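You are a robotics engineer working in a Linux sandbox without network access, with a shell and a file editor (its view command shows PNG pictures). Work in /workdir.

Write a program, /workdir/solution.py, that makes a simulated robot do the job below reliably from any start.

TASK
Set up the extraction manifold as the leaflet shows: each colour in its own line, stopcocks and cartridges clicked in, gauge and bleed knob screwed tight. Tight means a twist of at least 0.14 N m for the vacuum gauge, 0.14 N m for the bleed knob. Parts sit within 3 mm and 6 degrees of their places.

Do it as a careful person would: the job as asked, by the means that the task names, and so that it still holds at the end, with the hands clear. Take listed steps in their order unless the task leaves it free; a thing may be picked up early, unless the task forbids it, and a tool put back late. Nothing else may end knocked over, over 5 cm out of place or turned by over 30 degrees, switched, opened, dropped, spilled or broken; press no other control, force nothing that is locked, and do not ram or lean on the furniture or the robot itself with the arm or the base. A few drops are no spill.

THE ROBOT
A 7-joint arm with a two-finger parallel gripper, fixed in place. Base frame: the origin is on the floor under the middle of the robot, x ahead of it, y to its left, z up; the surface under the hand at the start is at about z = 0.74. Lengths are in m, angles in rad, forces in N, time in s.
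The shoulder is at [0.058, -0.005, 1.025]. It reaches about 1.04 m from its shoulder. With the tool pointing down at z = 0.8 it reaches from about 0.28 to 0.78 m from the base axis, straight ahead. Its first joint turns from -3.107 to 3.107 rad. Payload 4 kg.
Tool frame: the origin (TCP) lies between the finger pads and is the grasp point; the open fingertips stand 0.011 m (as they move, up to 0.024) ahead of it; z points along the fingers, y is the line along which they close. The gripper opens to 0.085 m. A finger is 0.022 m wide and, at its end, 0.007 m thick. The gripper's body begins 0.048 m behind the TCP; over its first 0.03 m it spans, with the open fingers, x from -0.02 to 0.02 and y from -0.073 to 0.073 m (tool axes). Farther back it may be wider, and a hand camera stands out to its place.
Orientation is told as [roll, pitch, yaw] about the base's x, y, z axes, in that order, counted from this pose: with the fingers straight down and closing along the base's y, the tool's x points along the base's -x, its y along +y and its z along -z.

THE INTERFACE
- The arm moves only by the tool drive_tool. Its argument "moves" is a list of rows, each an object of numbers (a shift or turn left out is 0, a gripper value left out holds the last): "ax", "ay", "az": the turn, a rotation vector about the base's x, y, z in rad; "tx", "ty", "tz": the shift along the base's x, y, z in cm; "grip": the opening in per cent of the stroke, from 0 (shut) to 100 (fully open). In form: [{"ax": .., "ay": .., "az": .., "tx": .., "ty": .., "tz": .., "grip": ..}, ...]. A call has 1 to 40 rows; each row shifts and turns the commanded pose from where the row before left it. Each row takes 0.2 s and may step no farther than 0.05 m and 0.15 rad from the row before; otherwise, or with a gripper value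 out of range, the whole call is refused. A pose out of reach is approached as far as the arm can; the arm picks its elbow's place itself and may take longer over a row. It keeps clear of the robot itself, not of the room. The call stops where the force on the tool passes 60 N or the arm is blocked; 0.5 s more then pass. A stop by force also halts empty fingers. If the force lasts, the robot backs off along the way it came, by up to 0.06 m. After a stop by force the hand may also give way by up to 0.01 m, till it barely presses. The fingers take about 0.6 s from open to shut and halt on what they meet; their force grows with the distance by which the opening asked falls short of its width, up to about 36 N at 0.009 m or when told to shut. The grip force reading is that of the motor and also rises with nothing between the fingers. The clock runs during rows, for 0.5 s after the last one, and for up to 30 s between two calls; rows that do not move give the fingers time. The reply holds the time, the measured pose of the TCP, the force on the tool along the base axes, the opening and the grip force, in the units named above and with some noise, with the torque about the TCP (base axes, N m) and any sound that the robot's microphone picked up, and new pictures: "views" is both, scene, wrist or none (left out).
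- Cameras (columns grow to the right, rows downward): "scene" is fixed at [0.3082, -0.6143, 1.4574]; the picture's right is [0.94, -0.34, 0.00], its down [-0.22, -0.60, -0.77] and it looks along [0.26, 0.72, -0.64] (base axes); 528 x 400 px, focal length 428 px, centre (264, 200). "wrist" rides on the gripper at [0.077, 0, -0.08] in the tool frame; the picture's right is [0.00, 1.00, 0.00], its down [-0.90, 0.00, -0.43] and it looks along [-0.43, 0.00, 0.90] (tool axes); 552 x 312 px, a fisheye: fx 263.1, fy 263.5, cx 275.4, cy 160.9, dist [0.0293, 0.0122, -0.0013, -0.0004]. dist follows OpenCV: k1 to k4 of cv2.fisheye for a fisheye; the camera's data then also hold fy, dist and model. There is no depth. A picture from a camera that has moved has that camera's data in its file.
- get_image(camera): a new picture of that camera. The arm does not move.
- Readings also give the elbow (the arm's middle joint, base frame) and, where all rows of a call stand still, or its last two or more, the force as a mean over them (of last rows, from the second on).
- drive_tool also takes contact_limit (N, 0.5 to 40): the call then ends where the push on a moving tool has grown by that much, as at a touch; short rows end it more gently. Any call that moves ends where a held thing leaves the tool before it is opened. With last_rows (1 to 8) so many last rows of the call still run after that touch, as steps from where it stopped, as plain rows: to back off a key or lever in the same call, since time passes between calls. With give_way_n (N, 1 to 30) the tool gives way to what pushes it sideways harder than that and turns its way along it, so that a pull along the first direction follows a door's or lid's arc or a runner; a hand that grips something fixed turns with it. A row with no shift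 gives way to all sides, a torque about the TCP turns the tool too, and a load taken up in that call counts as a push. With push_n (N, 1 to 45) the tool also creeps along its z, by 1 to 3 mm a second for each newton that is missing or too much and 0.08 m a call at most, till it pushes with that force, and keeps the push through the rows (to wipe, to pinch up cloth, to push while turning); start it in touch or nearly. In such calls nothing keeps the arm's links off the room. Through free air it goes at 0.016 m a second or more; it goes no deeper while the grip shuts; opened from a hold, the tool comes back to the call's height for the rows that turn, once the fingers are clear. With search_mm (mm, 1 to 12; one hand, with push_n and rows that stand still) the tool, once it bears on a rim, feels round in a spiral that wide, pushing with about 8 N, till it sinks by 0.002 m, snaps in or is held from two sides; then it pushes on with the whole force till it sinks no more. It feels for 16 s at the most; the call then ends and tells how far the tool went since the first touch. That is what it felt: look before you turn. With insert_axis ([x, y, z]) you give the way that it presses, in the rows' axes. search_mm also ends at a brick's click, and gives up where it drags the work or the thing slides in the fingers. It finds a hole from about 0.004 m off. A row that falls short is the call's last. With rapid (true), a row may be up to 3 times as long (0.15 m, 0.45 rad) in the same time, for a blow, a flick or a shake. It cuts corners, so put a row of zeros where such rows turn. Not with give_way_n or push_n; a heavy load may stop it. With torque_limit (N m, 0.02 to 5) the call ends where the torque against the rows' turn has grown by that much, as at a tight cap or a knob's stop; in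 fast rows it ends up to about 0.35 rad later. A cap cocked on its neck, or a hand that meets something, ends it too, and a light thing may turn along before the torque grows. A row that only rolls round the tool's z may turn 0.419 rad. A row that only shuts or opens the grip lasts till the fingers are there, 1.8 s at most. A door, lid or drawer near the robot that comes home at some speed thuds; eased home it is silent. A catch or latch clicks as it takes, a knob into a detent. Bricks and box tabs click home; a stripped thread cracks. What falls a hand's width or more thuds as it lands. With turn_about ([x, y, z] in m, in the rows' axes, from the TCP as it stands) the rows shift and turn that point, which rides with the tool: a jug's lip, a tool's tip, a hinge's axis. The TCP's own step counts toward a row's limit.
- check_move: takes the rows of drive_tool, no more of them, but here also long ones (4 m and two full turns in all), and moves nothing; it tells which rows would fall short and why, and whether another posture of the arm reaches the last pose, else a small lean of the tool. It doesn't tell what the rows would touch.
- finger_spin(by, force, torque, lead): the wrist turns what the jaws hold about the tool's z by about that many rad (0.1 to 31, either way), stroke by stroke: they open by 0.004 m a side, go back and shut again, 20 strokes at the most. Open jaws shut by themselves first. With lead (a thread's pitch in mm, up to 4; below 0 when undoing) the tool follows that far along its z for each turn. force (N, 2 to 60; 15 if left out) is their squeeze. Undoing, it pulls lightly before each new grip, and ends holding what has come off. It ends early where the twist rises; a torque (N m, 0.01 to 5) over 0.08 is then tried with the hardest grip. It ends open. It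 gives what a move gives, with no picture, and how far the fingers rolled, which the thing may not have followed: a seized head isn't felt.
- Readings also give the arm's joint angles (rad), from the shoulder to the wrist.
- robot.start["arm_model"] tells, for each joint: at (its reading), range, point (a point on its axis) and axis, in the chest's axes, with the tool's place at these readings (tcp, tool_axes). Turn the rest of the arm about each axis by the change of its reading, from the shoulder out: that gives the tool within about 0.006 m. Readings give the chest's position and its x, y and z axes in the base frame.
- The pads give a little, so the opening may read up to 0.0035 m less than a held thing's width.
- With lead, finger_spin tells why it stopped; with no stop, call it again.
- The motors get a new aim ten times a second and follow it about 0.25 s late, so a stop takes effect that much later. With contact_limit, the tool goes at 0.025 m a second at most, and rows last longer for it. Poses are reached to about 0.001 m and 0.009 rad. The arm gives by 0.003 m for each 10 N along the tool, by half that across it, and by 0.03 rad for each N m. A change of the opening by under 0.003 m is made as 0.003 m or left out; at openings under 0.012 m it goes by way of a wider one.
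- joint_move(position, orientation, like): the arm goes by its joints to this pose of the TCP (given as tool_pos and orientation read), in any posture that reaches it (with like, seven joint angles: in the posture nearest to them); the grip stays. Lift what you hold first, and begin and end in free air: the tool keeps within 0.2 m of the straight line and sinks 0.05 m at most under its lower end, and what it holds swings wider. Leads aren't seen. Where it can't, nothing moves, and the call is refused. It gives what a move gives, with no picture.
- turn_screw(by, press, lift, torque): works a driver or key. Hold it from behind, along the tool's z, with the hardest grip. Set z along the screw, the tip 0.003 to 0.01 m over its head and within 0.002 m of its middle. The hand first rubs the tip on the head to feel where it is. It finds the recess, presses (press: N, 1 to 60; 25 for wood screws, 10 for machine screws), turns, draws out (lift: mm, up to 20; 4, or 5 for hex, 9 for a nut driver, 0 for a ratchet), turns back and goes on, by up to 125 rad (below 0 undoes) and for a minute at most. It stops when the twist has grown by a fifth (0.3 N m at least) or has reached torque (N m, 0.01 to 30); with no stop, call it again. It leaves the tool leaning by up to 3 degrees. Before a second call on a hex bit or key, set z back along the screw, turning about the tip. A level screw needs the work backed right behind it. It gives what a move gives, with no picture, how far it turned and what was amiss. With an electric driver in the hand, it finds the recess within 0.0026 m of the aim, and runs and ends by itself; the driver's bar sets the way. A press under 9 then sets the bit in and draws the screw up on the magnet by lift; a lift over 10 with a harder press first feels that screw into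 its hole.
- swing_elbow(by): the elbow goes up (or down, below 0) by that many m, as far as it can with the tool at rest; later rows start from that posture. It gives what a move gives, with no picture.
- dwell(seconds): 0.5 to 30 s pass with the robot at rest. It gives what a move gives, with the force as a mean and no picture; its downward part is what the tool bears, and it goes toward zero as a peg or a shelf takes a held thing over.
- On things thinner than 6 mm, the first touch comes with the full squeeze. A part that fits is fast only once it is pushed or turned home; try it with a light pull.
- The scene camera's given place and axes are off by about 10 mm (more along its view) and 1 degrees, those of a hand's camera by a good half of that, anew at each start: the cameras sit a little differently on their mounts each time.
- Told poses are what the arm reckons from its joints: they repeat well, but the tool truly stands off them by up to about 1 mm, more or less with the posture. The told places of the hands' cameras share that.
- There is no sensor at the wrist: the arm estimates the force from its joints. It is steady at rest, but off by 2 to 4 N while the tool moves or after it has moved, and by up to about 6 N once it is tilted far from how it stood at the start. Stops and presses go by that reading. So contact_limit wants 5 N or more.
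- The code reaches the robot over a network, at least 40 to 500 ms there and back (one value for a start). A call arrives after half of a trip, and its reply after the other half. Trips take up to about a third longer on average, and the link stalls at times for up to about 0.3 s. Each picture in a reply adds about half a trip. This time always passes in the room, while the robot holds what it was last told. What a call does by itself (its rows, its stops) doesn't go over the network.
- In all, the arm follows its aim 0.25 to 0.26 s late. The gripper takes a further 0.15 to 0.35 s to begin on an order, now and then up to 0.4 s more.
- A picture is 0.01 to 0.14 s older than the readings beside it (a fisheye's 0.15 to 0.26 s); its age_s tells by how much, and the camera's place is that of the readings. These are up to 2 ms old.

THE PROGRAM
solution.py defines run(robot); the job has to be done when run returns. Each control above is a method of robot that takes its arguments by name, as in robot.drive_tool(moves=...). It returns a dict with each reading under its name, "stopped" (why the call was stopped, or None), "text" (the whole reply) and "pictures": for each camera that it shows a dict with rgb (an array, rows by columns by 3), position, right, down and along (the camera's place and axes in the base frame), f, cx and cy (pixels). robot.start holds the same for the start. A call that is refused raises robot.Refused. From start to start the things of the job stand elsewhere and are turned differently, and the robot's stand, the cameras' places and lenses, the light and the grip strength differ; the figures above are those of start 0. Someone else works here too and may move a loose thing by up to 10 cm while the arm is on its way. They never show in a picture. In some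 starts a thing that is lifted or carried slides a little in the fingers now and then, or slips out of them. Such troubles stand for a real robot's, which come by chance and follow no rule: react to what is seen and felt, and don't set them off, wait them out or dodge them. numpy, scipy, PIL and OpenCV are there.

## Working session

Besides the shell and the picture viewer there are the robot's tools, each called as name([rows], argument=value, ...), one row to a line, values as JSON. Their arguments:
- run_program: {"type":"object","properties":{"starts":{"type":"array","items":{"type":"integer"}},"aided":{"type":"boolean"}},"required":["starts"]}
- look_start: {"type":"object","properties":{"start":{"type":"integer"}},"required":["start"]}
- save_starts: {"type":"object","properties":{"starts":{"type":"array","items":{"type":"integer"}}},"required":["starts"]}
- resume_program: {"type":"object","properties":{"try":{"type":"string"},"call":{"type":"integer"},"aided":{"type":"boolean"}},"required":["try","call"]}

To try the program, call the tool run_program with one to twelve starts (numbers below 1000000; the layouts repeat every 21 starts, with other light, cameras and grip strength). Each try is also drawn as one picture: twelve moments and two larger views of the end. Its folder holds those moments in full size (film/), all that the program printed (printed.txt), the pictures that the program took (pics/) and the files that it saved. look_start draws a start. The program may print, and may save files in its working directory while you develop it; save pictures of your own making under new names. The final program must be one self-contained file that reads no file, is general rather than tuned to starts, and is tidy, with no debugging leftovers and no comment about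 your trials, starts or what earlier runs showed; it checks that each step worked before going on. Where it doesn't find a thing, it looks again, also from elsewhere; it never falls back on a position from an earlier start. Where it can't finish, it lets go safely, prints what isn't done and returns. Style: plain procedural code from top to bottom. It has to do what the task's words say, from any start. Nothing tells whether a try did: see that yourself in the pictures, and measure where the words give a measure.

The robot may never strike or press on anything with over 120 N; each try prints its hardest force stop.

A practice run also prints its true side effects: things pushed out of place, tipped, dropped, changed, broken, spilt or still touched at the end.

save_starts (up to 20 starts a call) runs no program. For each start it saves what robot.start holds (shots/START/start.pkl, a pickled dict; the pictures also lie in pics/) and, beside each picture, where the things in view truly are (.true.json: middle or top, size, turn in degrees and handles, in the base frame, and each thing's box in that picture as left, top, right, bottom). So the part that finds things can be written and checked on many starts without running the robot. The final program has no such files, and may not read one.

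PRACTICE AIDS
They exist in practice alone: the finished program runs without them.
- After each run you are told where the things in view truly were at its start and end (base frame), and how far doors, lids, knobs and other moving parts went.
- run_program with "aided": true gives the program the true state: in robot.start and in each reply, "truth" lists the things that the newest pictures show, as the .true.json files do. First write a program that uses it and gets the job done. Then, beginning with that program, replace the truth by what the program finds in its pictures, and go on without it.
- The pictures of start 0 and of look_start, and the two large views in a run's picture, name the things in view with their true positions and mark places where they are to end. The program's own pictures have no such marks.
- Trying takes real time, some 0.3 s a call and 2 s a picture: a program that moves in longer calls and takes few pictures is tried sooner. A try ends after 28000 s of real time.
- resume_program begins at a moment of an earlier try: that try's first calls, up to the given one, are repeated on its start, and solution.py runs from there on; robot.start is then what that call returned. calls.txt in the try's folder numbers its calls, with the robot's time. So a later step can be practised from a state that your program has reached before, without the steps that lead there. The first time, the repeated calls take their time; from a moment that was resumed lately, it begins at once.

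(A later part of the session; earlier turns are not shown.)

run_program(starts=[0,6,18,5,10,17,19,9], aided=true)

```text
start 0: the program ran to its end; ended at 2307 s after 945 calls; force stops 0; side effects: none; picture: runs/027_start0/film.png
truly, at the start (base frame, m): glass vacuum chamber middle [0.71, 0.253, 0.794], turned -5.0 degrees; tube carrier middle [0.412, 0.443, 0.783], turned 34.0 degrees; chamber lid middle [0.4, 0.221, 0.76], turned -104.0 degrees; collection tube middle [0.609, 0.431, 0.784], turned -91.0 degrees; sample cup middle [0.482, -0.249, 0.764], turned -78.0 degrees; collection tube middle [0.611, 0.523, 0.784], turned -91.0 degrees; sample cup middle [0.357, -0.059, 0.764], turned -176.0 degrees; collection tube middle [0.608, 0.385, 0.784], turned -91.0 degrees; sample cup middle [0.507, 0.013, 0.764], turned 62.0 degrees; collection tube middle [0.61, 0.477, 0.784], turned -91.0 degrees; sample cup middle [0.597, -0.285, 0.764], turned 108.0 degrees; stopcock middle [0.662, -0.04, 0.746], turned -13.0 degrees; sorbent cartridge middle [0.56, 0.386, 0.779], turned -91.0 degrees; stopcock middle [0.599, 0.015, 0.746], turned 122.0 degrees; sorbent cartridge middle [0.561, 0.432, 0.779], turned -91.0 degrees; stopcock middle [0.615, -0.225, 0.746], turned -94.0 degrees
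truly, at the end (base frame, m): glass vacuum chamber middle [0.585, 0.181, 0.794], turned 69.0 degrees; tube carrier middle [0.58, 0.148, 0.794], turned 69.0 degrees; chamber lid middle [0.581, 0.148, 0.861], turned 69.0 degrees; collection tube middle [0.553, 0.081, 0.797], turned -81.0 degrees; sample cup middle [0.555, 0.08, 0.969], turned -39.0 degrees; sample cup middle [0.606, 0.215, 0.969], turned -108.0 degrees; sample cup middle [0.594, 0.178, 0.969], turned -144.0 degrees; sample cup middle [0.57, 0.117, 0.969], turned 100.0 degrees; stopcock middle [0.559, 0.079, 0.879], turned 69.0 degrees; sorbent cartridge middle [0.555, 0.081, 0.924], turned -157.0 degrees; stopcock middle [0.573, 0.117, 0.879], turned 68.0 degrees; sorbent cartridge middle [0.57, 0.118, 0.924], turned -93.0 degrees; stopcock middle [0.596, 0.177, 0.879], turned 68.0 degrees; sorbent cartridge middle [0.593, 0.178, 0.924], turned -155.0 degrees; stopcock middle [0.61, 0.214, 0.879], turned 68.0 degrees; sorbent cartridge middle [0.607, 0.215, 0.924], turned -85.0 degrees
The manifold is set up.

start 6: the program ran to its end; ended at 2221 s after 841 calls; force stops 0; side effects: none; picture: runs/027_start6/film.png
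truly, at the start (base frame, m): glass vacuum chamber middle [0.727, 0.208, 0.794], turned -10.0 degrees; tube carrier middle [0.393, 0.429, 0.783], turned 15.0 degrees; chamber lid middle [0.497, 0.212, 0.76], turned -89.0 degrees; collection tube middle [0.655, 0.408, 0.784], turned -113.0 degrees; sample cup middle [0.505, -0.063, 0.764], turned -179.0 degrees; collection tube middle [0.691, 0.493, 0.784], turned -113.0 degrees; sample cup middle [0.464, -0.131, 0.764], turned 134.0 degrees; collection tube middle [0.637, 0.366, 0.784], turned -113.0 degrees; sample cup middle [0.439, -0.272, 0.764], turned -144.0 degrees; collection tube middle [0.673, 0.45, 0.784], turned -113.0 degrees; sample cup middle [0.64, -0.322, 0.764], turned 133.0 degrees; stopcock middle [0.358, 0.12, 0.746], turned -125.0 degrees; sorbent cartridge middle [0.593, 0.385, 0.779], turned -113.0 degrees; stopcock middle [0.596, -0.312, 0.746], turned -28.0 degrees; sorbent cartridge middle [0.611, 0.427, 0.779], turned -113.0 degrees; stopcock middle [0.652, 0.029, 0.746], turned 139.0 degrees
truly, at the end (base frame, m): glass vacuum chamber middle [0.571, 0.205, 0.794], turned -11.0 degrees; tube carrier middle [0.538, 0.202, 0.794], turned -11.0 degrees; chamber lid middle [0.539, 0.203, 0.861], turned -11.0 degrees; sample cup middle [0.508, 0.21, 0.969], turned -161.0 degrees; sample cup middle [0.571, 0.196, 0.969], turned 153.0 degrees; sample cup middle [0.611, 0.189, 0.969], turned -110.0 degrees; sample cup middle [0.469, 0.217, 0.969], turned 151.0 degrees; stopcock middle [0.468, 0.213, 0.879], turned -12.0 degrees; sorbent cartridge middle [0.469, 0.217, 0.924], turned -118.0 degrees; stopcock middle [0.507, 0.206, 0.879], turned -12.0 degrees; sorbent cartridge middle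 [0.508, 0.209, 0.924], turned -160.0 degrees; stopcock middle [0.57, 0.193, 0.879], turned -11.0 degrees; sorbent cartridge middle [0.571, 0.196, 0.924], turned -116.0 degrees; stopcock middle [0.609, 0.185, 0.879], turned -12.0 degrees; sorbent cartridge middle [0.61, 0.189, 0.924], turned -176.0 degrees; vacuum gauge middle [0.702, 0.202, 0.836], turned 13.0 degrees
The manifold is set up.

start 18: the program ran to its end; ended at 2065 s after 802 calls; force stops 0; side effects: none; picture: runs/027_start18/film.png
truly, at the start (base frame, m): glass vacuum chamber middle [0.764, 0.147, 0.794], turned -85.0 degrees; tube carrier middle [0.399, 0.196, 0.783], turned -169.0 degrees; chamber lid middle [0.478, -0.008, 0.76], turned -100.0 degrees; collection tube middle [0.633, 0.173, 0.784], turned -90.0 degrees; sample cup middle [0.357, -0.361, 0.764], turned -40.0 degrees; collection tube middle [0.633, 0.265, 0.784], turned -90.0 degrees; sample cup middle [0.484, -0.402, 0.764], turned -5.0 degrees; collection tube middle [0.634, 0.127, 0.784], turned -90.0 degrees; sample cup middle [0.631, -0.236, 0.764], turned -173.0 degrees; collection tube middle [0.633, 0.219, 0.784], turned -90.0 degrees; sample cup middle [0.494, -0.19, 0.764], turned -9.0 degrees; stopcock middle [0.65, -0.555, 0.746], turned 78.0 degrees; sorbent cartridge middle [0.586, 0.127, 0.779], turned -90.0 degrees; stopcock middle [0.48, -0.46, 0.746], turned 16.0 degrees; sorbent cartridge middle [0.585, 0.173, 0.779], turned -90.0 degrees; stopcock middle [0.664, -0.469, 0.746], turned -12.0 degrees
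truly, at the end (base frame, m): glass vacuum chamber middle [0.648, -0.043, 0.794], turned -117.0 degrees; tube carrier middle [0.653, -0.012, 0.794], turned -117.0 degrees; chamber lid middle [0.655, -0.012, 0.861], turned -117.0 degrees; sample cup middle [0.622, -0.076, 0.969], turned 68.0 degrees; sample cup middle [0.641, -0.04, 0.969], turned 59.0 degrees; sample cup middle [0.67, 0.017, 0.969], turned -50.0 degrees; sample cup middle [0.688, 0.053, 0.969], turned 114.0 degrees; stopcock middle [0.685, 0.054, 0.879], turned -118.0 degrees; sorbent cartridge middle [0.688, 0.052, 0.924], turned 169.0 degrees; stopcock middle [0.667, 0.018, 0.879], turned -117.0 degrees; sorbent cartridge middle [0.67, 0.017, 0.924], turned -117.0 degrees; stopcock middle [0.637, -0.039, 0.879], turned -118.0 degrees; sorbent cartridge middle [0.641, -0.04, 0.924], turned -28.0 degrees; stopcock middle [0.619, -0.074, 0.879], turned -117.0 degrees; sorbent cartridge middle [0.622, -0.076, 0.924], turned -88.0 degrees; vacuum gauge middle [0.609, -0.168, 0.836], turned 5.0 degrees
The manifold is set up.

start 5: the program ran to its end; ended at 2200 s after 832 calls; force stops 0; side effects: none; picture: runs/027_start5/film.png
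truly, at the start (base frame, m): glass vacuum chamber middle [0.609, 0.083, 0.794], turned 85.0 degrees; tube carrier middle [0.426, 0.342, 0.783], turned 135.0 degrees; chamber lid middle [0.35, 0.096, 0.76], turned -103.0 degrees; collection tube middle [0.694, 0.357, 0.784], turned -77.0 degrees; sample cup middle [0.487, -0.114, 0.764], turned -179.0 degrees; collection tube middle [0.674, 0.447, 0.784], turned -77.0 degrees; sample cup middle [0.646, -0.375, 0.764], turned 21.0 degrees; collection tube middle [0.704, 0.312, 0.784], turned -77.0 degrees; sample cup middle [0.687, -0.248, 0.754], turned -65.0 degrees; collection tube middle [0.684, 0.402, 0.784], turned -77.0 degrees; sample cup middle [0.488, -0.274, 0.764], turned 106.0 degrees; stopcock middle [0.461, -0.189, 0.746], turned -66.0 degrees; sorbent cartridge middle [0.657, 0.302, 0.779], turned -77.0 degrees; stopcock middle [0.421, -0.084, 0.75], turned 85.0 degrees; sorbent cartridge middle [0.647, 0.347, 0.779], turned -77.0 degrees; stopcock middle [0.379, -0.076, 0.75], turned 124.0 degrees
truly, at the end (base frame, m): glass vacuum chamber middle [0.609, 0.083, 0.794], turned 85.0 degrees; tube carrier middle [0.616, 0.052, 0.794], turned 85.0 degrees; chamber lid middle [0.615, 0.05, 0.861], turned 85.0 degrees; sample cup middle [0.487, -0.114, 0.764], turned -179.0 degrees; sample cup middle [0.646, -0.375, 0.764], turned 21.0 degrees; sample cup middle [0.687, -0.248, 0.754], turned -65.0 degrees; sample cup middle [0.488, -0.274, 0.764], turned 106.0 degrees; stopcock middle [0.612, -0.022, 0.879], turned 86.0 degrees; stopcock middle [0.421, -0.084, 0.75], turned 84.0 degrees; sorbent cartridge middle [0.647, 0.347, 0.779], turned -77.0 degrees; stopcock middle [0.379, -0.076, 0.75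], turned 124.0 degrees; sorbent cartridge middle [0.627, 0.437, 0.779], turned -77.0 degrees; stopcock middle [0.546, -0.094, 0.746], turned 117.0 degrees; sorbent cartridge middle [0.637, 0.392, 0.779], turned -77.0 degrees; vacuum gauge middle [0.598, 0.213, 0.836], turned -48.0 degrees; bleed knob middle [0.665, 0.207, 0.835], turned -57.0 degrees
Stopped at: stopcock of the yellow line: there is no hold from which to set it in. Not done: stopcock of the y

start 10: the program ran to its end; ended at 1311 s after 466 calls; force stops 0; side effects: none; picture: runs/027_start10/film.png
truly, at the start (base frame, m): glass vacuum chamber middle [0.578, 0.138, 0.794], turned -91.0 degrees; tube carrier middle [0.463, 0.468, 0.783], turned 60.0 degrees; chamber lid middle [0.449, 0.225, 0.76], turned -91.0 degrees; collection tube middle [0.674, 0.409, 0.784], turned -88.0 degrees; sample cup middle [0.475, -0.239, 0.764], turned 13.0 degrees; collection tube middle [0.671, 0.501, 0.784], turned -88.0 degrees; sample cup middle [0.617, -0.011, 0.754], turned -180.0 degrees; collection tube middle [0.675, 0.363, 0.784], turned -88.0 degrees; sample cup middle [0.471, -0.173, 0.764], turned -90.0 degrees; collection tube middle [0.672, 0.455, 0.784], turned -88.0 degrees; sample cup middle [0.504, -0.087, 0.764], turned 128.0 degrees; stopcock middle [0.341, 0.078, 0.746], turned -148.0 degrees; sorbent cartridge middle [0.627, 0.362, 0.779], turned -88.0 degrees; stopcock middle [0.495, -0.315, 0.746], turned -149.0 degrees; sorbent cartridge middle [0.626, 0.408, 0.779], turned -88.0 degrees; stopcock middle [0.672, 0.063, 0.746], turned 101.0 degrees
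truly, at the end (base frame, m): glass vacuum chamber middle [0.578, 0.138, 0.794], turned -91.0 degrees; tube carrier middle [0.568, 0.168, 0.794], turned -91.0 degrees; chamber lid middle [0.569, 0.169, 0.861], turned -92.0 degrees; sample cup middle [0.475, -0.239, 0.764], turned 13.0 degrees; sample cup middle [0.617, -0.011, 0.754], turned -180.0 degrees; sample cup middle [0.471, -0.173, 0.764], turned -90.0 degrees; sample cup middle [0.504, -0.087, 0.764], turned 128.0 degrees; stopcock middle [0.568, 0.241, 0.879], turned -92.0 degrees; sorbent cartridge middle [0.627, 0.362, 0.779], turned -88.0 degrees; stopcock middle [0.567, 0.201, 0.879], turned -92.0 degrees; sorbent cartridge middle [0.626, 0.408, 0.779], turned -88.0 degrees; stopcock middle [0.672, 0.063, 0.746], turned 101.0 degrees; sorbent cartridge middle [0.623, 0.5, 0.779], turned -88.0 degrees; stopcock middle [0.684, -0.045, 0.746], turned -109.0 degrees; sorbent cartridge middle [0.624, 0.454, 0.779], turned -88.0 degrees; vacuum gauge middle [0.597, 0.009, 0.836], turned 24.0 degrees
Stopped at: stopcock of the green line: there is no room to take hold of it. Not done: stopcock of the green l

start 17: the program ran to its end; ended at 648 s after 281 calls; force stops 0; side effects: none; picture: runs/027_start17/film.png
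truly, at the start (base frame, m): glass vacuum chamber middle [0.589, -0.122, 0.794], turned -90.0 degrees; tube carrier middle [0.55, 0.177, 0.783], turned 107.0 degrees; chamber lid middle [0.383, -0.218, 0.76], turned 154.0 degrees; collection tube middle [0.739, 0.133, 0.784], turned -116.0 degrees; sample cup middle [0.696, -0.112, 0.764], turned -166.0 degrees; collection tube middle [0.779, 0.215, 0.784], turned -116.0 degrees; sample cup middle [0.666, -0.508, 0.764], turned 67.0 degrees; collection tube middle [0.719, 0.091, 0.784], turned -116.0 degrees; sample cup middle [0.426, -0.518, 0.764], turned -133.0 degrees; collection tube middle [0.759, 0.174, 0.784], turned -116.0 degrees; sample cup middle [0.68, -0.317, 0.764], turned 0.0 degrees; stopcock middle [0.498, -0.401, 0.746], turned -35.0 degrees; sorbent cartridge middle [0.675, 0.112, 0.779], turned -116.0 degrees; stopcock middle [0.609, -0.345, 0.77], turned -74.0 degrees; sorbent cartridge middle [0.695, 0.153, 0.779], turned -116.0 degrees; stopcock middle [0.643, -0.301, 0.746], turned -33.0 degrees
truly, at the end (base frame, m): glass vacuum chamber middle [0.589, -0.122, 0.794], turned -90.0 degrees; tube carrier middle [0.581, -0.092, 0.794], turned -90.0 degrees; chamber lid middle [0.581, -0.09, 0.861], turned -90.0 degrees; sample cup middle [0.696, -0.112, 0.764], turned -166.0 degrees; sample cup middle [0.666, -0.508, 0.764], turned 67.0 degrees; collection tube middle [0.581, -0.123, 0.797], turned 135.0 degrees; sample cup middle [0.426, -0.518, 0.764], turned -133.0 degrees; collection tube middle [0.581, -0.164, 0.797], turned -45.0 degrees; sample cup middle [0.68, -0.317, 0.764], turned 0.0 degrees; stopcock middle [0.498, -0.401, 0.746], turned -35.0 degrees; sorbent cartridge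 middle [0.675, 0.112, 0.779], turned -116.0 degrees; stopcock middle [0.609, -0.345, 0.77], turned -74.0 degrees; stopcock middle [0.643, -0.301, 0.746], turned -33.0 degrees; stopcock middle [0.562, -0.586, 0.746], turned -106.0 degrees; vacuum gauge middle [0.349, -0.362, 0.754], turned -176.0 degrees; bleed knob middle [0.675, -0.424, 0.753], turned -77.0 degrees
Stopped at: bleed knob: there is no room to take hold of it. Not done: bleed knob, gauge, stopcock of the red

start 19: the program ran to its end; ended at 2757 s after 1081 calls; force stops 0; side effects: none; picture: runs/027_start19/film.png
truly, at the start (base frame, m): glass vacuum chamber middle [0.619, 0.036, 0.794], turned -91.0 degrees; tube carrier middle [0.784, 0.293, 0.783], turned 101.0 degrees; chamber lid middle [0.385, 0.065, 0.76], turned 176.0 degrees; collection tube middle [0.578, 0.312, 0.784], turned -71.0 degrees; sample cup middle [0.669, -0.194, 0.77], turned 48.0 degrees; collection tube middle [0.548, 0.399, 0.784], turned -71.0 degrees; sample cup middle [0.327, -0.327, 0.764], turned -94.0 degrees; collection tube middle [0.593, 0.269, 0.784], turned -71.0 degrees; sample cup middle [0.514, -0.235, 0.764], turned 121.0 degrees; collection tube middle [0.563, 0.356, 0.784], turned -71.0 degrees; sample cup middle [0.494, -0.293, 0.764], turned 51.0 degrees; stopcock middle [0.346, -0.062, 0.746], turned 152.0 degrees; sorbent cartridge middle [0.548, 0.253, 0.779], turned -71.0 degrees; stopcock middle [0.453, -0.215, 0.746], turned 114.0 degrees; sorbent cartridge middle [0.533, 0.296, 0.779], turned -71.0 degrees; stopcock middle [0.491, -0.056, 0.746], turned 61.0 degrees
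truly, at the end (base frame, m): glass vacuum chamber middle [0.619, 0.036, 0.794], turned -91.0 degrees; tube carrier middle [0.611, 0.067, 0.794], turned -91.0 degrees; chamber lid middle [0.61, 0.063, 0.865], turned -91.0 degrees; sample cup middle [0.612, 0.137, 0.97], turned 119.0 degrees; sample cup middle [0.609, -0.008, 0.975], turned 71.0 degrees; sample cup middle [0.611, 0.098, 0.972], turned -105.0 degrees; collection tube middle [0.609, -0.005, 0.797], turned -16.0 degrees; sample cup middle [0.61, 0.033, 0.974], turned 79.0 degrees; stopcock middle [0.608, 0.136, 0.881], turned -91.0 degrees; sorbent cartridge middle [0.612, 0.137, 0.925], turned -135.0 degrees; stopcock middle [0.607, 0.096, 0.882], turned -92.0 degrees; sorbent cartridge middle [0.611, 0.097, 0.927], turned -91.0 degrees; stopcock middle [0.606, 0.032, 0.884], turned -91.0 degrees; sorbent cartridge middle [0.61, 0.033, 0.929], turned -28.0 degrees; stopcock middle [0.605, -0.008, 0.886], turned -91.0 degrees; sorbent cartridge middle [0.609, -0.008, 0.93], turned -49.0 degrees
Stopped at: cup of the blue line: it doesn't sit in its place. Not done: cup of the blue line.

start 9: the program ran to its end; ended at 1025 s after 375 calls; force stops 0; side effects: none; picture: runs/027_start9/film.png
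truly, at the start (base frame, m): glass vacuum chamber middle [0.6, 0.111, 0.794], turned -86.0 degrees; tube carrier middle [0.461, 0.4, 0.783], turned 119.0 degrees; chamber lid middle [0.363, 0.16, 0.76], turned 83.0 degrees; collection tube middle [0.7, 0.367, 0.784], turned -74.0 degrees; sample cup middle [0.472, 0.211, 0.764], turned -10.0 degrees; collection tube middle [0.675, 0.456, 0.784], turned -74.0 degrees; sample cup middle [0.466, 0.029, 0.764], turned 34.0 degrees; collection tube middle [0.712, 0.323, 0.784], turned -74.0 degrees; sample cup middle [0.654, -0.189, 0.764], turned -175.0 degrees; collection tube middle [0.687, 0.412, 0.784], turned -74.0 degrees; sample cup middle [0.415, -0.15, 0.764], turned -173.0 degrees; stopcock middle [0.416, -0.067, 0.746], turned 155.0 degrees; sorbent cartridge middle [0.666, 0.31, 0.779], turned -74.0 degrees; stopcock middle [0.486, -0.052, 0.746], turned 76.0 degrees; sorbent cartridge middle [0.654, 0.354, 0.779], turned -74.0 degrees; stopcock middle [0.656, -0.259, 0.746], turned 91.0 degrees
truly, at the end (base frame, m): glass vacuum chamber middle [0.6, 0.111, 0.794], turned -86.0 degrees; tube carrier middle [0.589, 0.142, 0.794], turned -86.0 degrees; chamber lid middle [0.589, 0.142, 0.861], turned -86.0 degrees; collection tube middle [0.585, 0.214, 0.797], turned 4.0 degrees; sample cup middle [0.472, 0.211, 0.764], turned -10.0 degrees; sample cup middle [0.466, 0.029, 0.764], turned 34.0 degrees; collection tube middle [0.592, 0.11, 0.797], turned 169.0 degrees; sample cup middle [0.654, -0.189, 0.764], turned -175.0 degrees; collection tube middle [0.594, 0.07, 0.797], turned 168.0 degrees; sample cup middle [0.415, -0.15, 0.764], turned -173.0 degrees; stopcock middle [0.416, -0.067, 0.746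], turned 155.0 degrees; stopcock middle [0.486, -0.052, 0.746], turned 76.0 degrees; sorbent cartridge middle [0.654, 0.354, 0.779], turned -74.0 degrees; stopcock middle [0.656, -0.259, 0.746], turned 91.0 degrees; sorbent cartridge middle [0.629, 0.443, 0.779], turned -74.0 degrees; stopcock middle [0.428, -0.029, 0.746], turned -172.0 degrees
Stopped at: gauge: there is no room to look. Not done: gauge, stopcock of the red line, stopcock of the yellow
```

```bash
cd /workdir && python3 lg.py 027
```

```text
== 027_start0
89 confirm #23 leaflet 0.25 d 1.6,2.5,0.0 r 0.0,0.0,0.0
99 slide 12 [0.68 0.25] -0.094 [0.58 0.15] 1.226 [ 0.02 -0.04  0.11]
192 hold #68 tube1 0.64 d 0.7,-0.0,-3.3 r -0.1,0.1,-0.0 T:-1.6,0.3,-0.7
308 hold #103 bleed knob 0.32 d -0.1,-0.0,-0.2 r -0.0,0.0,0.0
336 hold #109 gauge 0.29 d -0.1,-0.1,1.2 r -0.0,0.0,0.0
338 hold #111 gauge 0.33 d -0.1,-0.1,-0.4 r 0.0,0.0,-0.0
351 grip ('stopcock', 0) (17, True) -3.877
392 seat stopcock0 left 6.1 F [2.8, -2.1, 2.3] touch
397 seat stopcock0 left 6.1 F [3.2, -1.9, 1.6] touch
402 seat stopcock0 left 7.0 F [2.2, -0.8, 0.6] touch
407 seat stopcock0 left 5.1 F [3.9, -0.9, 2.4] touch
412 seat stopcock0 left 5.9 F [4.0, -1.2, 0.4] touch
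417 seat stopcock0 left 4.6 F [3.3, -0.4, 1.8] touch
418 TROUBLE ('stopcock', 0) it doesn't go in
... 12 more
941 SAID The manifold is set up.
refused 4 [941 2307s cpu97] END pics 207
== 027_start10
283 hold #97 gauge 0.35 d -0.0,-0.1,1.0 r 0.0,-0.0,-0.0
285 hold #99 gauge 0.31 d -0.0,-0.1,-0.0 r -0.0,-0.0,0.0
347 grip ('stopcock', 1) (2, True) -2.713
424 TROUBLE ('stopcock', 2) there is no room to take hold of it
430 TROUBLE ('stopcock', 2) there is no room to take hold of it
436 TROUBLE ('stopcock', 2) there is no room to take hold of it
442 TROUBLE ('stopcock', 2) there is no room to take hold of it
448 TROUBLE ('stopcock', 2) there is no room to take hold of it
454 TROUBLE ('stopcock', 2) there is no room to take hold of it
460 TROUBLE ('stopcock', 2) there is no room to take hold of it
462 SAID Stopped at: stopcock of the green line: there is no room to take hold of it. Not done: stopcock of the green line, stopcock of the blue line, cartridge of the re
refused 2 [464 1310s cpu61] END pics 110
== 027_start17
235 TROUBLE ('bleed knob',) there is no room to take hold of it
242 confirm #89 bleed knob 0.35 d -0.3,-0.2,0.0 r 0.0,0.0,0.0
242 TROUBLE ('bleed knob',) there is no room to take hold of it
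249 TROUBLE ('bleed knob',) there is no room to take hold of it
256 TROUBLE ('bleed knob',) there is no room to take hold of it
263 TROUBLE ('bleed knob',) there is no room to take hold of it
270 TROUBLE ('bleed knob',) there is no room to take hold of it
277 TROUBLE ('bleed knob',) there is no room to take hold of it
279 SAID Stopped at: bleed knob: there is no room to take hold of it. Not done: bleed knob, gauge, stopcock of the red line, stopcock of the yellow line, stopcock of the 
refused 0 [281 648s cpu48] END pics 78
== 027_start18
54 slide 11 [0.75 0.18] -1.477 [ 0.65 -0.02] -2.077 [ 0.02 -0.04  0.11]
299 seat gauge left 2.6 F [-0.6, 0.8, 0.4] touch
310 grip ('stopcock', 0) (16, True) -3.520
388 grip ('stopcock', 1) (3, True) -2.713
466 grip ('stopcock', 2) (17, True) -3.672
656 hold #172 cartridge2 0.34 d -1.4,-1.0,1.1 r -0.1,1.6,0.0 T:none
785 hold #213 cup3 0.52 d -0.4,-1.8,-2.7 r 0.1,-0.1,-0.0 T:0.5,-0.0,0.3 tilt1
795 sits #219 cup0 0.31 d -0.5,-0.5,-1.9 r -0.2,-0.1,0.0 T:-0.5,-1.5,-2.0
801 SAID The manifold is set up.
refused 1 [801 2065s cpu72] END pics 170
== 027_start19
221 STOP stopped in row 4: the held thing left the tool; the commanded pose is now the measured one [-0.1, -1.0, 0.3]
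221 TROUBLE ('lid',) it slipped out of the fingers
298 hold #101 gauge 0.42 d -0.1,0.1,-2.9 r 0.0,0.0,-0.0
355 grip ('stopcock', 1) (14, True) -3.104
395 seat stopcock1 left 6.3 F [-0.4, -1.0, 0.3] touch
400 seat stopcock1 left 6.0 F [-0.5, -1.0, 0.4] touch
405 seat stopcock1 left 8.0 F [0.3, -1.2, 1.9] touch
410 seat stopcock1 left 6.4 F [0.4, -1.3, 1.7] touch
415 seat stopcock1 left 7.5 F [0.0, -1.3, 1.6] touch
420 seat stopcock1 left 7.1 F [-0.3, -1.3, 1.3] touch
421 TROUBLE ('stopcock', 1) it doesn't go in
455 seat stopcock1 left 5.3 F [0.1, -1.1, 0.0] touch
495 grip ('stopcock', 2) (4, True) -3.326
707 hold #196 cartridge3 0.38 d -2.8,-4.0,-7.0 r -0.5,0.4,0.0 T:none
... 35 more
1077 SAID Stopped at: cup of the blue line: it doesn't sit in its place. Not done: cup of the blue line.
refused 2 [1079 2757s cpu85] END pics 236
== 027_start5
386 grip ('stopcock', 1) (4, True) -3.122
410 confirm #120 stopcock1 0.00 d 0.0,0.0,0.0 r 0.0,-0.0,0.0 T:none
417 seek #121 stopcock1 0.13 d 64.3,-92.4,5.8 r 10.1,90.4,-15.7 at 0.547 -0.452 0.752 38 T:none
424 confirm #122 stopcock1 0.14 d -1.8,-2.0,-0.0 r 0.4,-0.1,-17.7 T:none
456 grip ('stopcock', 1) (4, True) -3.120
480 confirm #127 stopcock1 0.00 d 0.0,0.0,0.0 r -0.0,0.0,-0.0 T:none
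487 seek #128 stopcock1 0.14 d 64.4,-92.9,6.1 r 4.9,91.4,-8.8 at 0.547 -0.452 0.752 70 T:none
494 confirm #129 stopcock1 0.08 d -5.6,2.0,-0.0 r -0.0,0.3,4.4 T:none
526 grip ('stopcock', 1) (4, True) -3.121
550 confirm #134 stopcock1 0.00 d 0.0,0.0,0.0 r -0.0,-0.0,-0.0 T:none
557 seek #135 stopcock1 0.12 d 67.0,-90.0,6.0 r -35.1,83.7,32.2 at 0.549 -0.450 0.752 122 T:none
563 confirm #136 stopcock1 0.07 d 6.5,-1.4,0.1 r 0.1,-0.8,-18.5 T:none
595 grip ('stopcock', 1) (4, True) -3.121
619 confirm #141 stopcock1 0.00 d 0.0,0.0,0.0 r -0.0,-0.0,-0.0 T:none
... 12 more
821 SAID Stopped at: stopcock of the yellow line: there is no hold from which to set it in. Not done: stopcock of the yellow line, stopcock of the green line, stopcock of
refused 9 [823 2200s cpu108] END pics 238
== 027_start6
79 slide 9 [0.7 0.2] -0.172 [0.54 0.2 ] -0.172 [ 0.02 -0.04  0.11]
243 sits #85 tube3 0.34 d 0.5,0.2,1.5 r 0.0,-0.0,-0.0 T:2.1,0.2,1.5
317 hold #104 gauge 0.30 d -0.1,-0.0,-0.2 r 0.0,0.0,-0.0
386 grip ('stopcock', 1) (15, True) -3.258
457 grip ('stopcock', 2) (2, True) -2.751
532 grip ('stopcock', 3) (3, True) -2.727
543 STOP stopped in row 3: the held thing left the tool; the commanded pose is now the measured one [-0.1, 1.6, 0.8]
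543 TROUBLE ('stopcock', 3) it slipped out of the fingers
550 confirm #149 stopcock3 0.00 d 3.4,2.3,-0.9 r -8.9,7.6,29.6 T:none
563 grip ('stopcock', 3) (3, True) -3.010
649 hold #169 cartridge0 0.69 d 0.5,-0.5,3.4 r -0.5,1.0,0.0 T:1.3,-0.1,1.7 tilt2
700 hold #183 cartridge2 0.28 d 1.2,1.0,3.8 r -0.1,0.2,0.0 T:none
825 hold #223 cup3 0.59 d -1.3,-0.2,-3.6 r 0.0,-0.2,-0.0 T:0.2,-0.5,-0.8
841 SAID The manifold is set up.
refused 0 [841 2220s cpu81] END pics 184
== 027_start9
32 confirm #8 lid 0.19 d -3.6,3.3,0.0 r 0.0,0.0,-0.0 T:-0.9,9.3,0.5 -0.3deg
286 STOP stopped in row 4: the held thing left the tool; the commanded pose is now the measured one [2.0, 0.4, 0.2]
286 TROUBLE ('gauge',) it slipped out of the fingers
293 confirm #98 gauge 0.02 d -4.3,5.6,0.0 r 0.0,0.0,-0.0
300 seek #99 gauge 0.21 d 25.9,32.8,0.0 r 0.0,0.0,-0.0 at 0.456 -0.239 0.740 0
305 confirm #100 gauge 0.17 d -5.0,-3.4,0.0 r 0.0,0.0,0.0
330 seek #101 gauge 0.18 d 96.9,-221.6,0.0 r 0.0,0.0,0.0 at 0.553 -0.461 0.740 0
337 confirm #102 gauge 0.13 d -6.4,-3.2,0.0 r 0.0,0.0,0.0
337 seek #103 gauge 0.23 d 2.0,-60.9,0.0 r 0.0,0.0,0.0 at 0.555 -0.522 0.740 0
343 confirm #104 gauge 0.10 d -6.6,0.3,0.0 r 0.0,0.0,0.0
343 seek #105 gauge 0.20 d 308.0,564.0,0.0 r 0.0,0.0,0.0 at 0.863 0.042 0.740 0
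347 TROUBLE ('gauge',) there is no room to look
353 TROUBLE ('gauge',) there is no room to look
357 TROUBLE ('gauge',) there is no room to look
... 4 more
371 SAID Stopped at: gauge: there is no room to look. Not done: gauge, stopcock of the red line, stopcock of the yellow line, stopcock of the green line, stopcock of the 
refused 2 [373 1025s cpu54] END pics 107
```

```bash
cd /workdir && python3 lg.py 027_start19 205 300 | cut -c1-150; python3 lg.py 027_start19 350 470 | cut -c1-150 | grep -vE "confirm"
```

```text
205 recheck #75 carrier 0.79 d -0.1,-0.7,-0.8 r 0.0,-0.0,0.0 T:0.9,-1.0,-0.8 -0.2deg
205 sits #76 tube3 0.63 d 0.1,0.0,0.1 r 0.1,-0.1,0.0 T:1.5,-1.0,0.1
205 STEP lid
209 confirm #77 chamber 0.71 d -0.2,-0.2,0.0 r 0.0,0.0,0.2 T:1.7,-0.6,0.0 0.2deg
209 confirm #78 chamber 0.79 d 0.4,-0.1,0.0 r 0.0,0.0,-0.2 T:2.0,-0.7,0.0 -0.0deg
213 confirm #79 lid 0.87 d -0.6,-0.4,0.0 r 0.0,0.0,0.0 T:1.0,-1.2,0.5 -0.1deg
213 confirm #80 lid 0.89 d 0.2,0.1,0.0 r 0.0,0.0,0.0 T:1.2,-1.1,0.5 -0.1deg
213 grip ('lid',) (10, False) 0.309
216 recheck #81 lid 0.81 d -0.1,-0.2,-0.1 r 0.0,0.0,0.1 T:1.1,-1.3,0.4 -0.1deg
220 grasp lid gap 0.0221 force 35.500 off [ 0.24 -0.3   0.65]
221 STOP stopped in row 4: the held thing left the tool; the commanded pose is now the measured one [-0.1, -1.0, 0.3]
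221 TROUBLE ('lid',) it slipped out of the fingers
228 confirm #82 chamber 0.73 d -0.4,0.3,0.0 r 0.0,0.0,0.2 T:1.7,-0.5,0.0 0.2deg
228 confirm #83 chamber 0.79 d 0.3,-0.2,0.0 r 0.0,0.0,-0.1 T:2.0,-0.7,0.0 0.1deg
232 confirm #84 lid 0.75 d 0.1,-0.2,0.0 r 0.0,0.0,0.1 T:0.1,-0.5,0.5 0.1deg
232 confirm #85 lid 0.80 d 0.2,0.0,0.0 r 0.0,0.0,-0.0 T:0.4,-0.5,0.5 0.1deg
232 grip ('lid',) (12, False) 0.310
235 recheck #86 lid 0.70 d -0.2,-0.4,-0.0 r 0.0,0.0,0.1 T:0.2,-0.8,0.5 0.1deg
239 grasp lid gap 0.0221 force 35.800 off [-0.56  0.33 -0.45]
243 hold #87 lid 0.70 d 0.3,-0.4,0.1 r 0.0,0.0,0.0 T:0.7,-1.2,0.5 0.1deg
245 hold #88 lid 0.73 d 0.3,0.2,-0.1 r 0.1,0.0,-0.0 T:0.8,-0.8,-0.4 0.1deg
247 seat lid left -0.1 F [0.6, 0.3, -1.5] touch
251 recheck #89 chamber 0.65 d -0.1,0.1,-0.1 r 0.0,0.0,-0.0 T:1.8,-0.6,-0.1 0.0deg
251 sits #90 lid 0.79 d 0.7,0.4,0.3 r -0.1,0.0,0.0 T:1.0,-1.5,0.8 0.1deg
251 STEP bleed knob
258 confirm #91 bleed knob 0.43 d -3.2,-2.3,0.0 r 0.0,0.0,0.0
258 confirm #92 bleed knob 0.51 d 2.6,1.8,0.0 r 0.0,0.0,0.0
258 grip ('bleed knob',) (14, False) 0.244
265 grasp bleed knob gap 0.0269 force 35.800 off [-0.79 -0.44 -0.39]
270 recheck #93 chamber 0.51 d -0.0,-0.0,-0.3 r 0.0,0.0,0.0 T:1.9,-0.6,-0.3 0.1deg
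270 hold #94 bleed knob 0.52 d 0.0,-0.0,-2.0 r -0.0,-0.0,0.0
272 recheck #95 chamber 0.54 d 0.1,0.3,-0.4 r 0.0,0.0,-0.0 T:1.9,-0.3,-0.4 0.1deg
272 hold #96 bleed knob 0.61 d 0.0,-0.0,0.2 r -0.0,-0.0,0.0
274 seat bleed knob left -1.7 F [-0.2, -1.1, 1.2] touch
275 spin [0.5724, -0.0927, 0.8634] [-0.2, -0.8, 0.4] 0.041 12.008
276 spin [0.5725, -0.0923, 0.8617] [1.1, -1.2, 0.9] 0.041 12.008
277 spin [0.5723, -0.0932, 0.8589] [0.6, -0.6, 0.6] 0.040 12.008
278 spin [0.573, -0.093, 0.8593] [0.4, -1.7, 0.3] 0.040 1.257 the twist at the wrist rose to the torque asked for
280 STEP gauge
286 confirm #97 gauge 0.53 d -0.1,-0.9,0.0 r 0.0,0.0,0.0
286 confirm #98 gauge 0.61 d -0.1,-0.0,0.0 r 0.0,0.0,0.0
286 grip ('gauge',) (10, False) 0.414
289 recheck #99 gauge 0.57 d -0.4,-0.1,-0.1 r 0.0,0.0,0.0
293 grasp gauge gap 0.0391 force 35.700 off [ 1.   -0.32  0.62]
298 recheck #100 chamber 0.59 d 0.6,-0.7,-0.1 r 0.0,0.0,0.0 T:2.5,-1.0,-0.1 0.1deg
298 hold #101 gauge 0.42 d -0.1,0.1,-2.9 r 0.0,0.0,-0.0
300 recheck #102 chamber 0.52 d -0.6,-0.2,0.5 r 0.0,0.0,0.1 T:2.0,-1.1,0.5 0.2deg
300 hold #103 gauge 0.42 d -0.1,0.1,-0.0 r 0.0,-0.0,-0.0
355 grip ('stopcock', 1) (14, True) -3.104
358 recheck #115 stopcock1 0.68 d -0.0,-0.1,-0.2 r -0.0,0.0,0.0 T:0.7,-0.9,-0.5 0.1deg tilt90
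362 grasp stopcock1 gap 0.0175 force 16.900 off [ 0.43 -0.23  2.08]
377 grip ('stopcock', 1) (0, False) -0.842
382 recheck #118 stopcock1 0.75 d 0.4,0.5,-0.1 r 0.0,0.0,-0.0 T:-0.3,-0.8,-0.2 -0.3deg tilt90
386 grasp stopcock1 gap 0.0113 force 36.000 off [ 0.12 -0.5   0.49]
391 recheck #119 lid 0.64 d -0.4,0.9,0.2 r 0.0,0.0,0.0 T:0.3,-0.1,0.7 0.1deg
391 hold #120 stopcock1 0.52 d -0.2,-1.2,0.4 r -0.4,-0.0,1.5 T:0.2,-2.0,0.3 2.4deg tilt1
393 recheck #121 lid 0.66 d -0.1,-0.1,0.1 r 0.0,-0.0,0.1 T:0.2,-0.2,0.6 0.2deg
393 hold #122 stopcock1 0.51 d 0.1,-1.1,0.0 r -0.7,-0.0,-4.3 T:0.4,-2.1,-0.1 -2.0deg tilt1
395 seat stopcock1 left 6.3 F [-0.4, -1.0, 0.3] touch
398 recheck #123 lid 0.68 d 0.1,0.0,0.1 r 0.0,0.0,0.0 T:0.3,-0.1,0.6 0.2deg
398 hold #124 stopcock1 0.51 d 0.1,-0.8,0.2 r -0.4,-0.0,-3.2 T:0.4,-2.7,0.8 -4.1deg tilt1
400 seat stopcock1 left 6.0 F [-0.5, -1.0, 0.4] touch
403 recheck #125 lid 0.63 d -0.1,0.2,0.0 r 0.0,-0.0,-0.0 T:0.1,0.1,0.5 0.2deg
403 hold #126 stopcock1 0.57 d -0.2,-0.4,0.2 r -0.4,-0.0,-0.9 T:0.5,-2.6,0.1 -5.0deg tilt1
405 seat stopcock1 left 8.0 F [0.3, -1.2, 1.9] touch
408 recheck #127 lid 0.62 d -0.0,0.2,-0.1 r 0.0,0.0,0.0 T:0.1,0.3,0.4 0.2deg
408 hold #128 stopcock1 0.62 d -0.1,-1.0,0.2 r -0.5,-0.0,-1.5 T:-0.3,-3.3,0.5 -6.5deg tilt1
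410 seat stopcock1 left 6.4 F [0.4, -1.3, 1.7] touch
413 recheck #129 lid 0.52 d 0.0,0.2,-0.1 r 0.0,-0.0,-0.0 T:0.1,0.4,0.4 0.2deg
413 hold #130 stopcock1 0.69 d -0.0,0.5,-0.1 r -0.2,-0.0,-1.6 T:0.2,-3.0,0.8 -8.1deg tilt1
415 seat stopcock1 left 7.5 F [0.0, -1.3, 1.6] touch
418 recheck #131 lid 0.66 d -0.1,0.1,-0.2 r 0.0,-0.0,0.0 T:0.0,0.5,0.3 0.2deg
418 hold #132 stopcock1 0.58 d 0.3,-0.4,-1.1 r -0.3,-0.0,-4.0 T:-0.2,-2.6,0.2 -9.1deg tilt3
420 seat stopcock1 left 7.1 F [-0.3, -1.3, 1.3] touch
421 TROUBLE ('stopcock', 1) it doesn't go in
422 REFUSED [0.61 0.08 0.96] [-0.26  0.79 -0.01  1.28 -0.8   1.42 -1.03] [ 0.43 -0.37  0.96] [-1.09  0.35  0.    2.05 -1.28  0.57  2.27]
437 grip ('stopcock', 1) (0, False) -0.882
442 recheck #135 stopcock1 0.77 d 0.5,0.2,-0.1 r 0.0,0.0,-0.0 T:-0.2,-1.2,-0.3 -0.7deg tilt90
446 grasp stopcock1 gap 0.0113 force 35.300 off [ 0.14  0.32 -0.61]
451 recheck #136 lid 0.66 d 0.0,0.0,0.0 r 0.0,0.0,-0.0 T:0.1,0.5,0.5 0.2deg
451 hold #137 stopcock1 0.46 d -0.3,-0.2,0.1 r 1.1,0.1,0.3 T:-0.3,-2.0,0.0 0.6deg tilt2
453 recheck #138 lid 0.62 d -0.2,-0.4,-0.0 r -0.0,0.0,-0.0 T:-0.1,0.1,0.5 0.2deg
453 hold #139 stopcock1 0.55 d 0.2,0.4,-0.1 r 1.0,0.1,-4.3 T:0.6,-1.3,0.1 -3.7deg tilt1
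455 seat stopcock1 left 5.3 F [0.1, -1.1, 0.0] touch
458 recheck #140 lid 0.65 d 0.4,-0.1,0.3 r -0.0,-0.0,0.0 T:0.3,-0.0,0.8 0.2deg
458 hold #141 stopcock1 0.53 d 0.2,0.9,0.2 r 0.6,0.1,-0.4 T:0.3,-0.4,0.2 -3.9deg
460 seat stopcock1 left 0.0 F [0.0, -0.6, 1.8] touch
468 recheck #142 lid 0.78 d -0.2,-0.1,-0.2 r 0.0,-0.0,-0.1 T:0.1,-0.1,0.3 0.1deg
468 handle #143 stopcock1 1.00 d 0.0,0.0,0.0 r -0.0,-0.0,-15.6 T:0.2,-1.1,-0.5 -0.4deg
```

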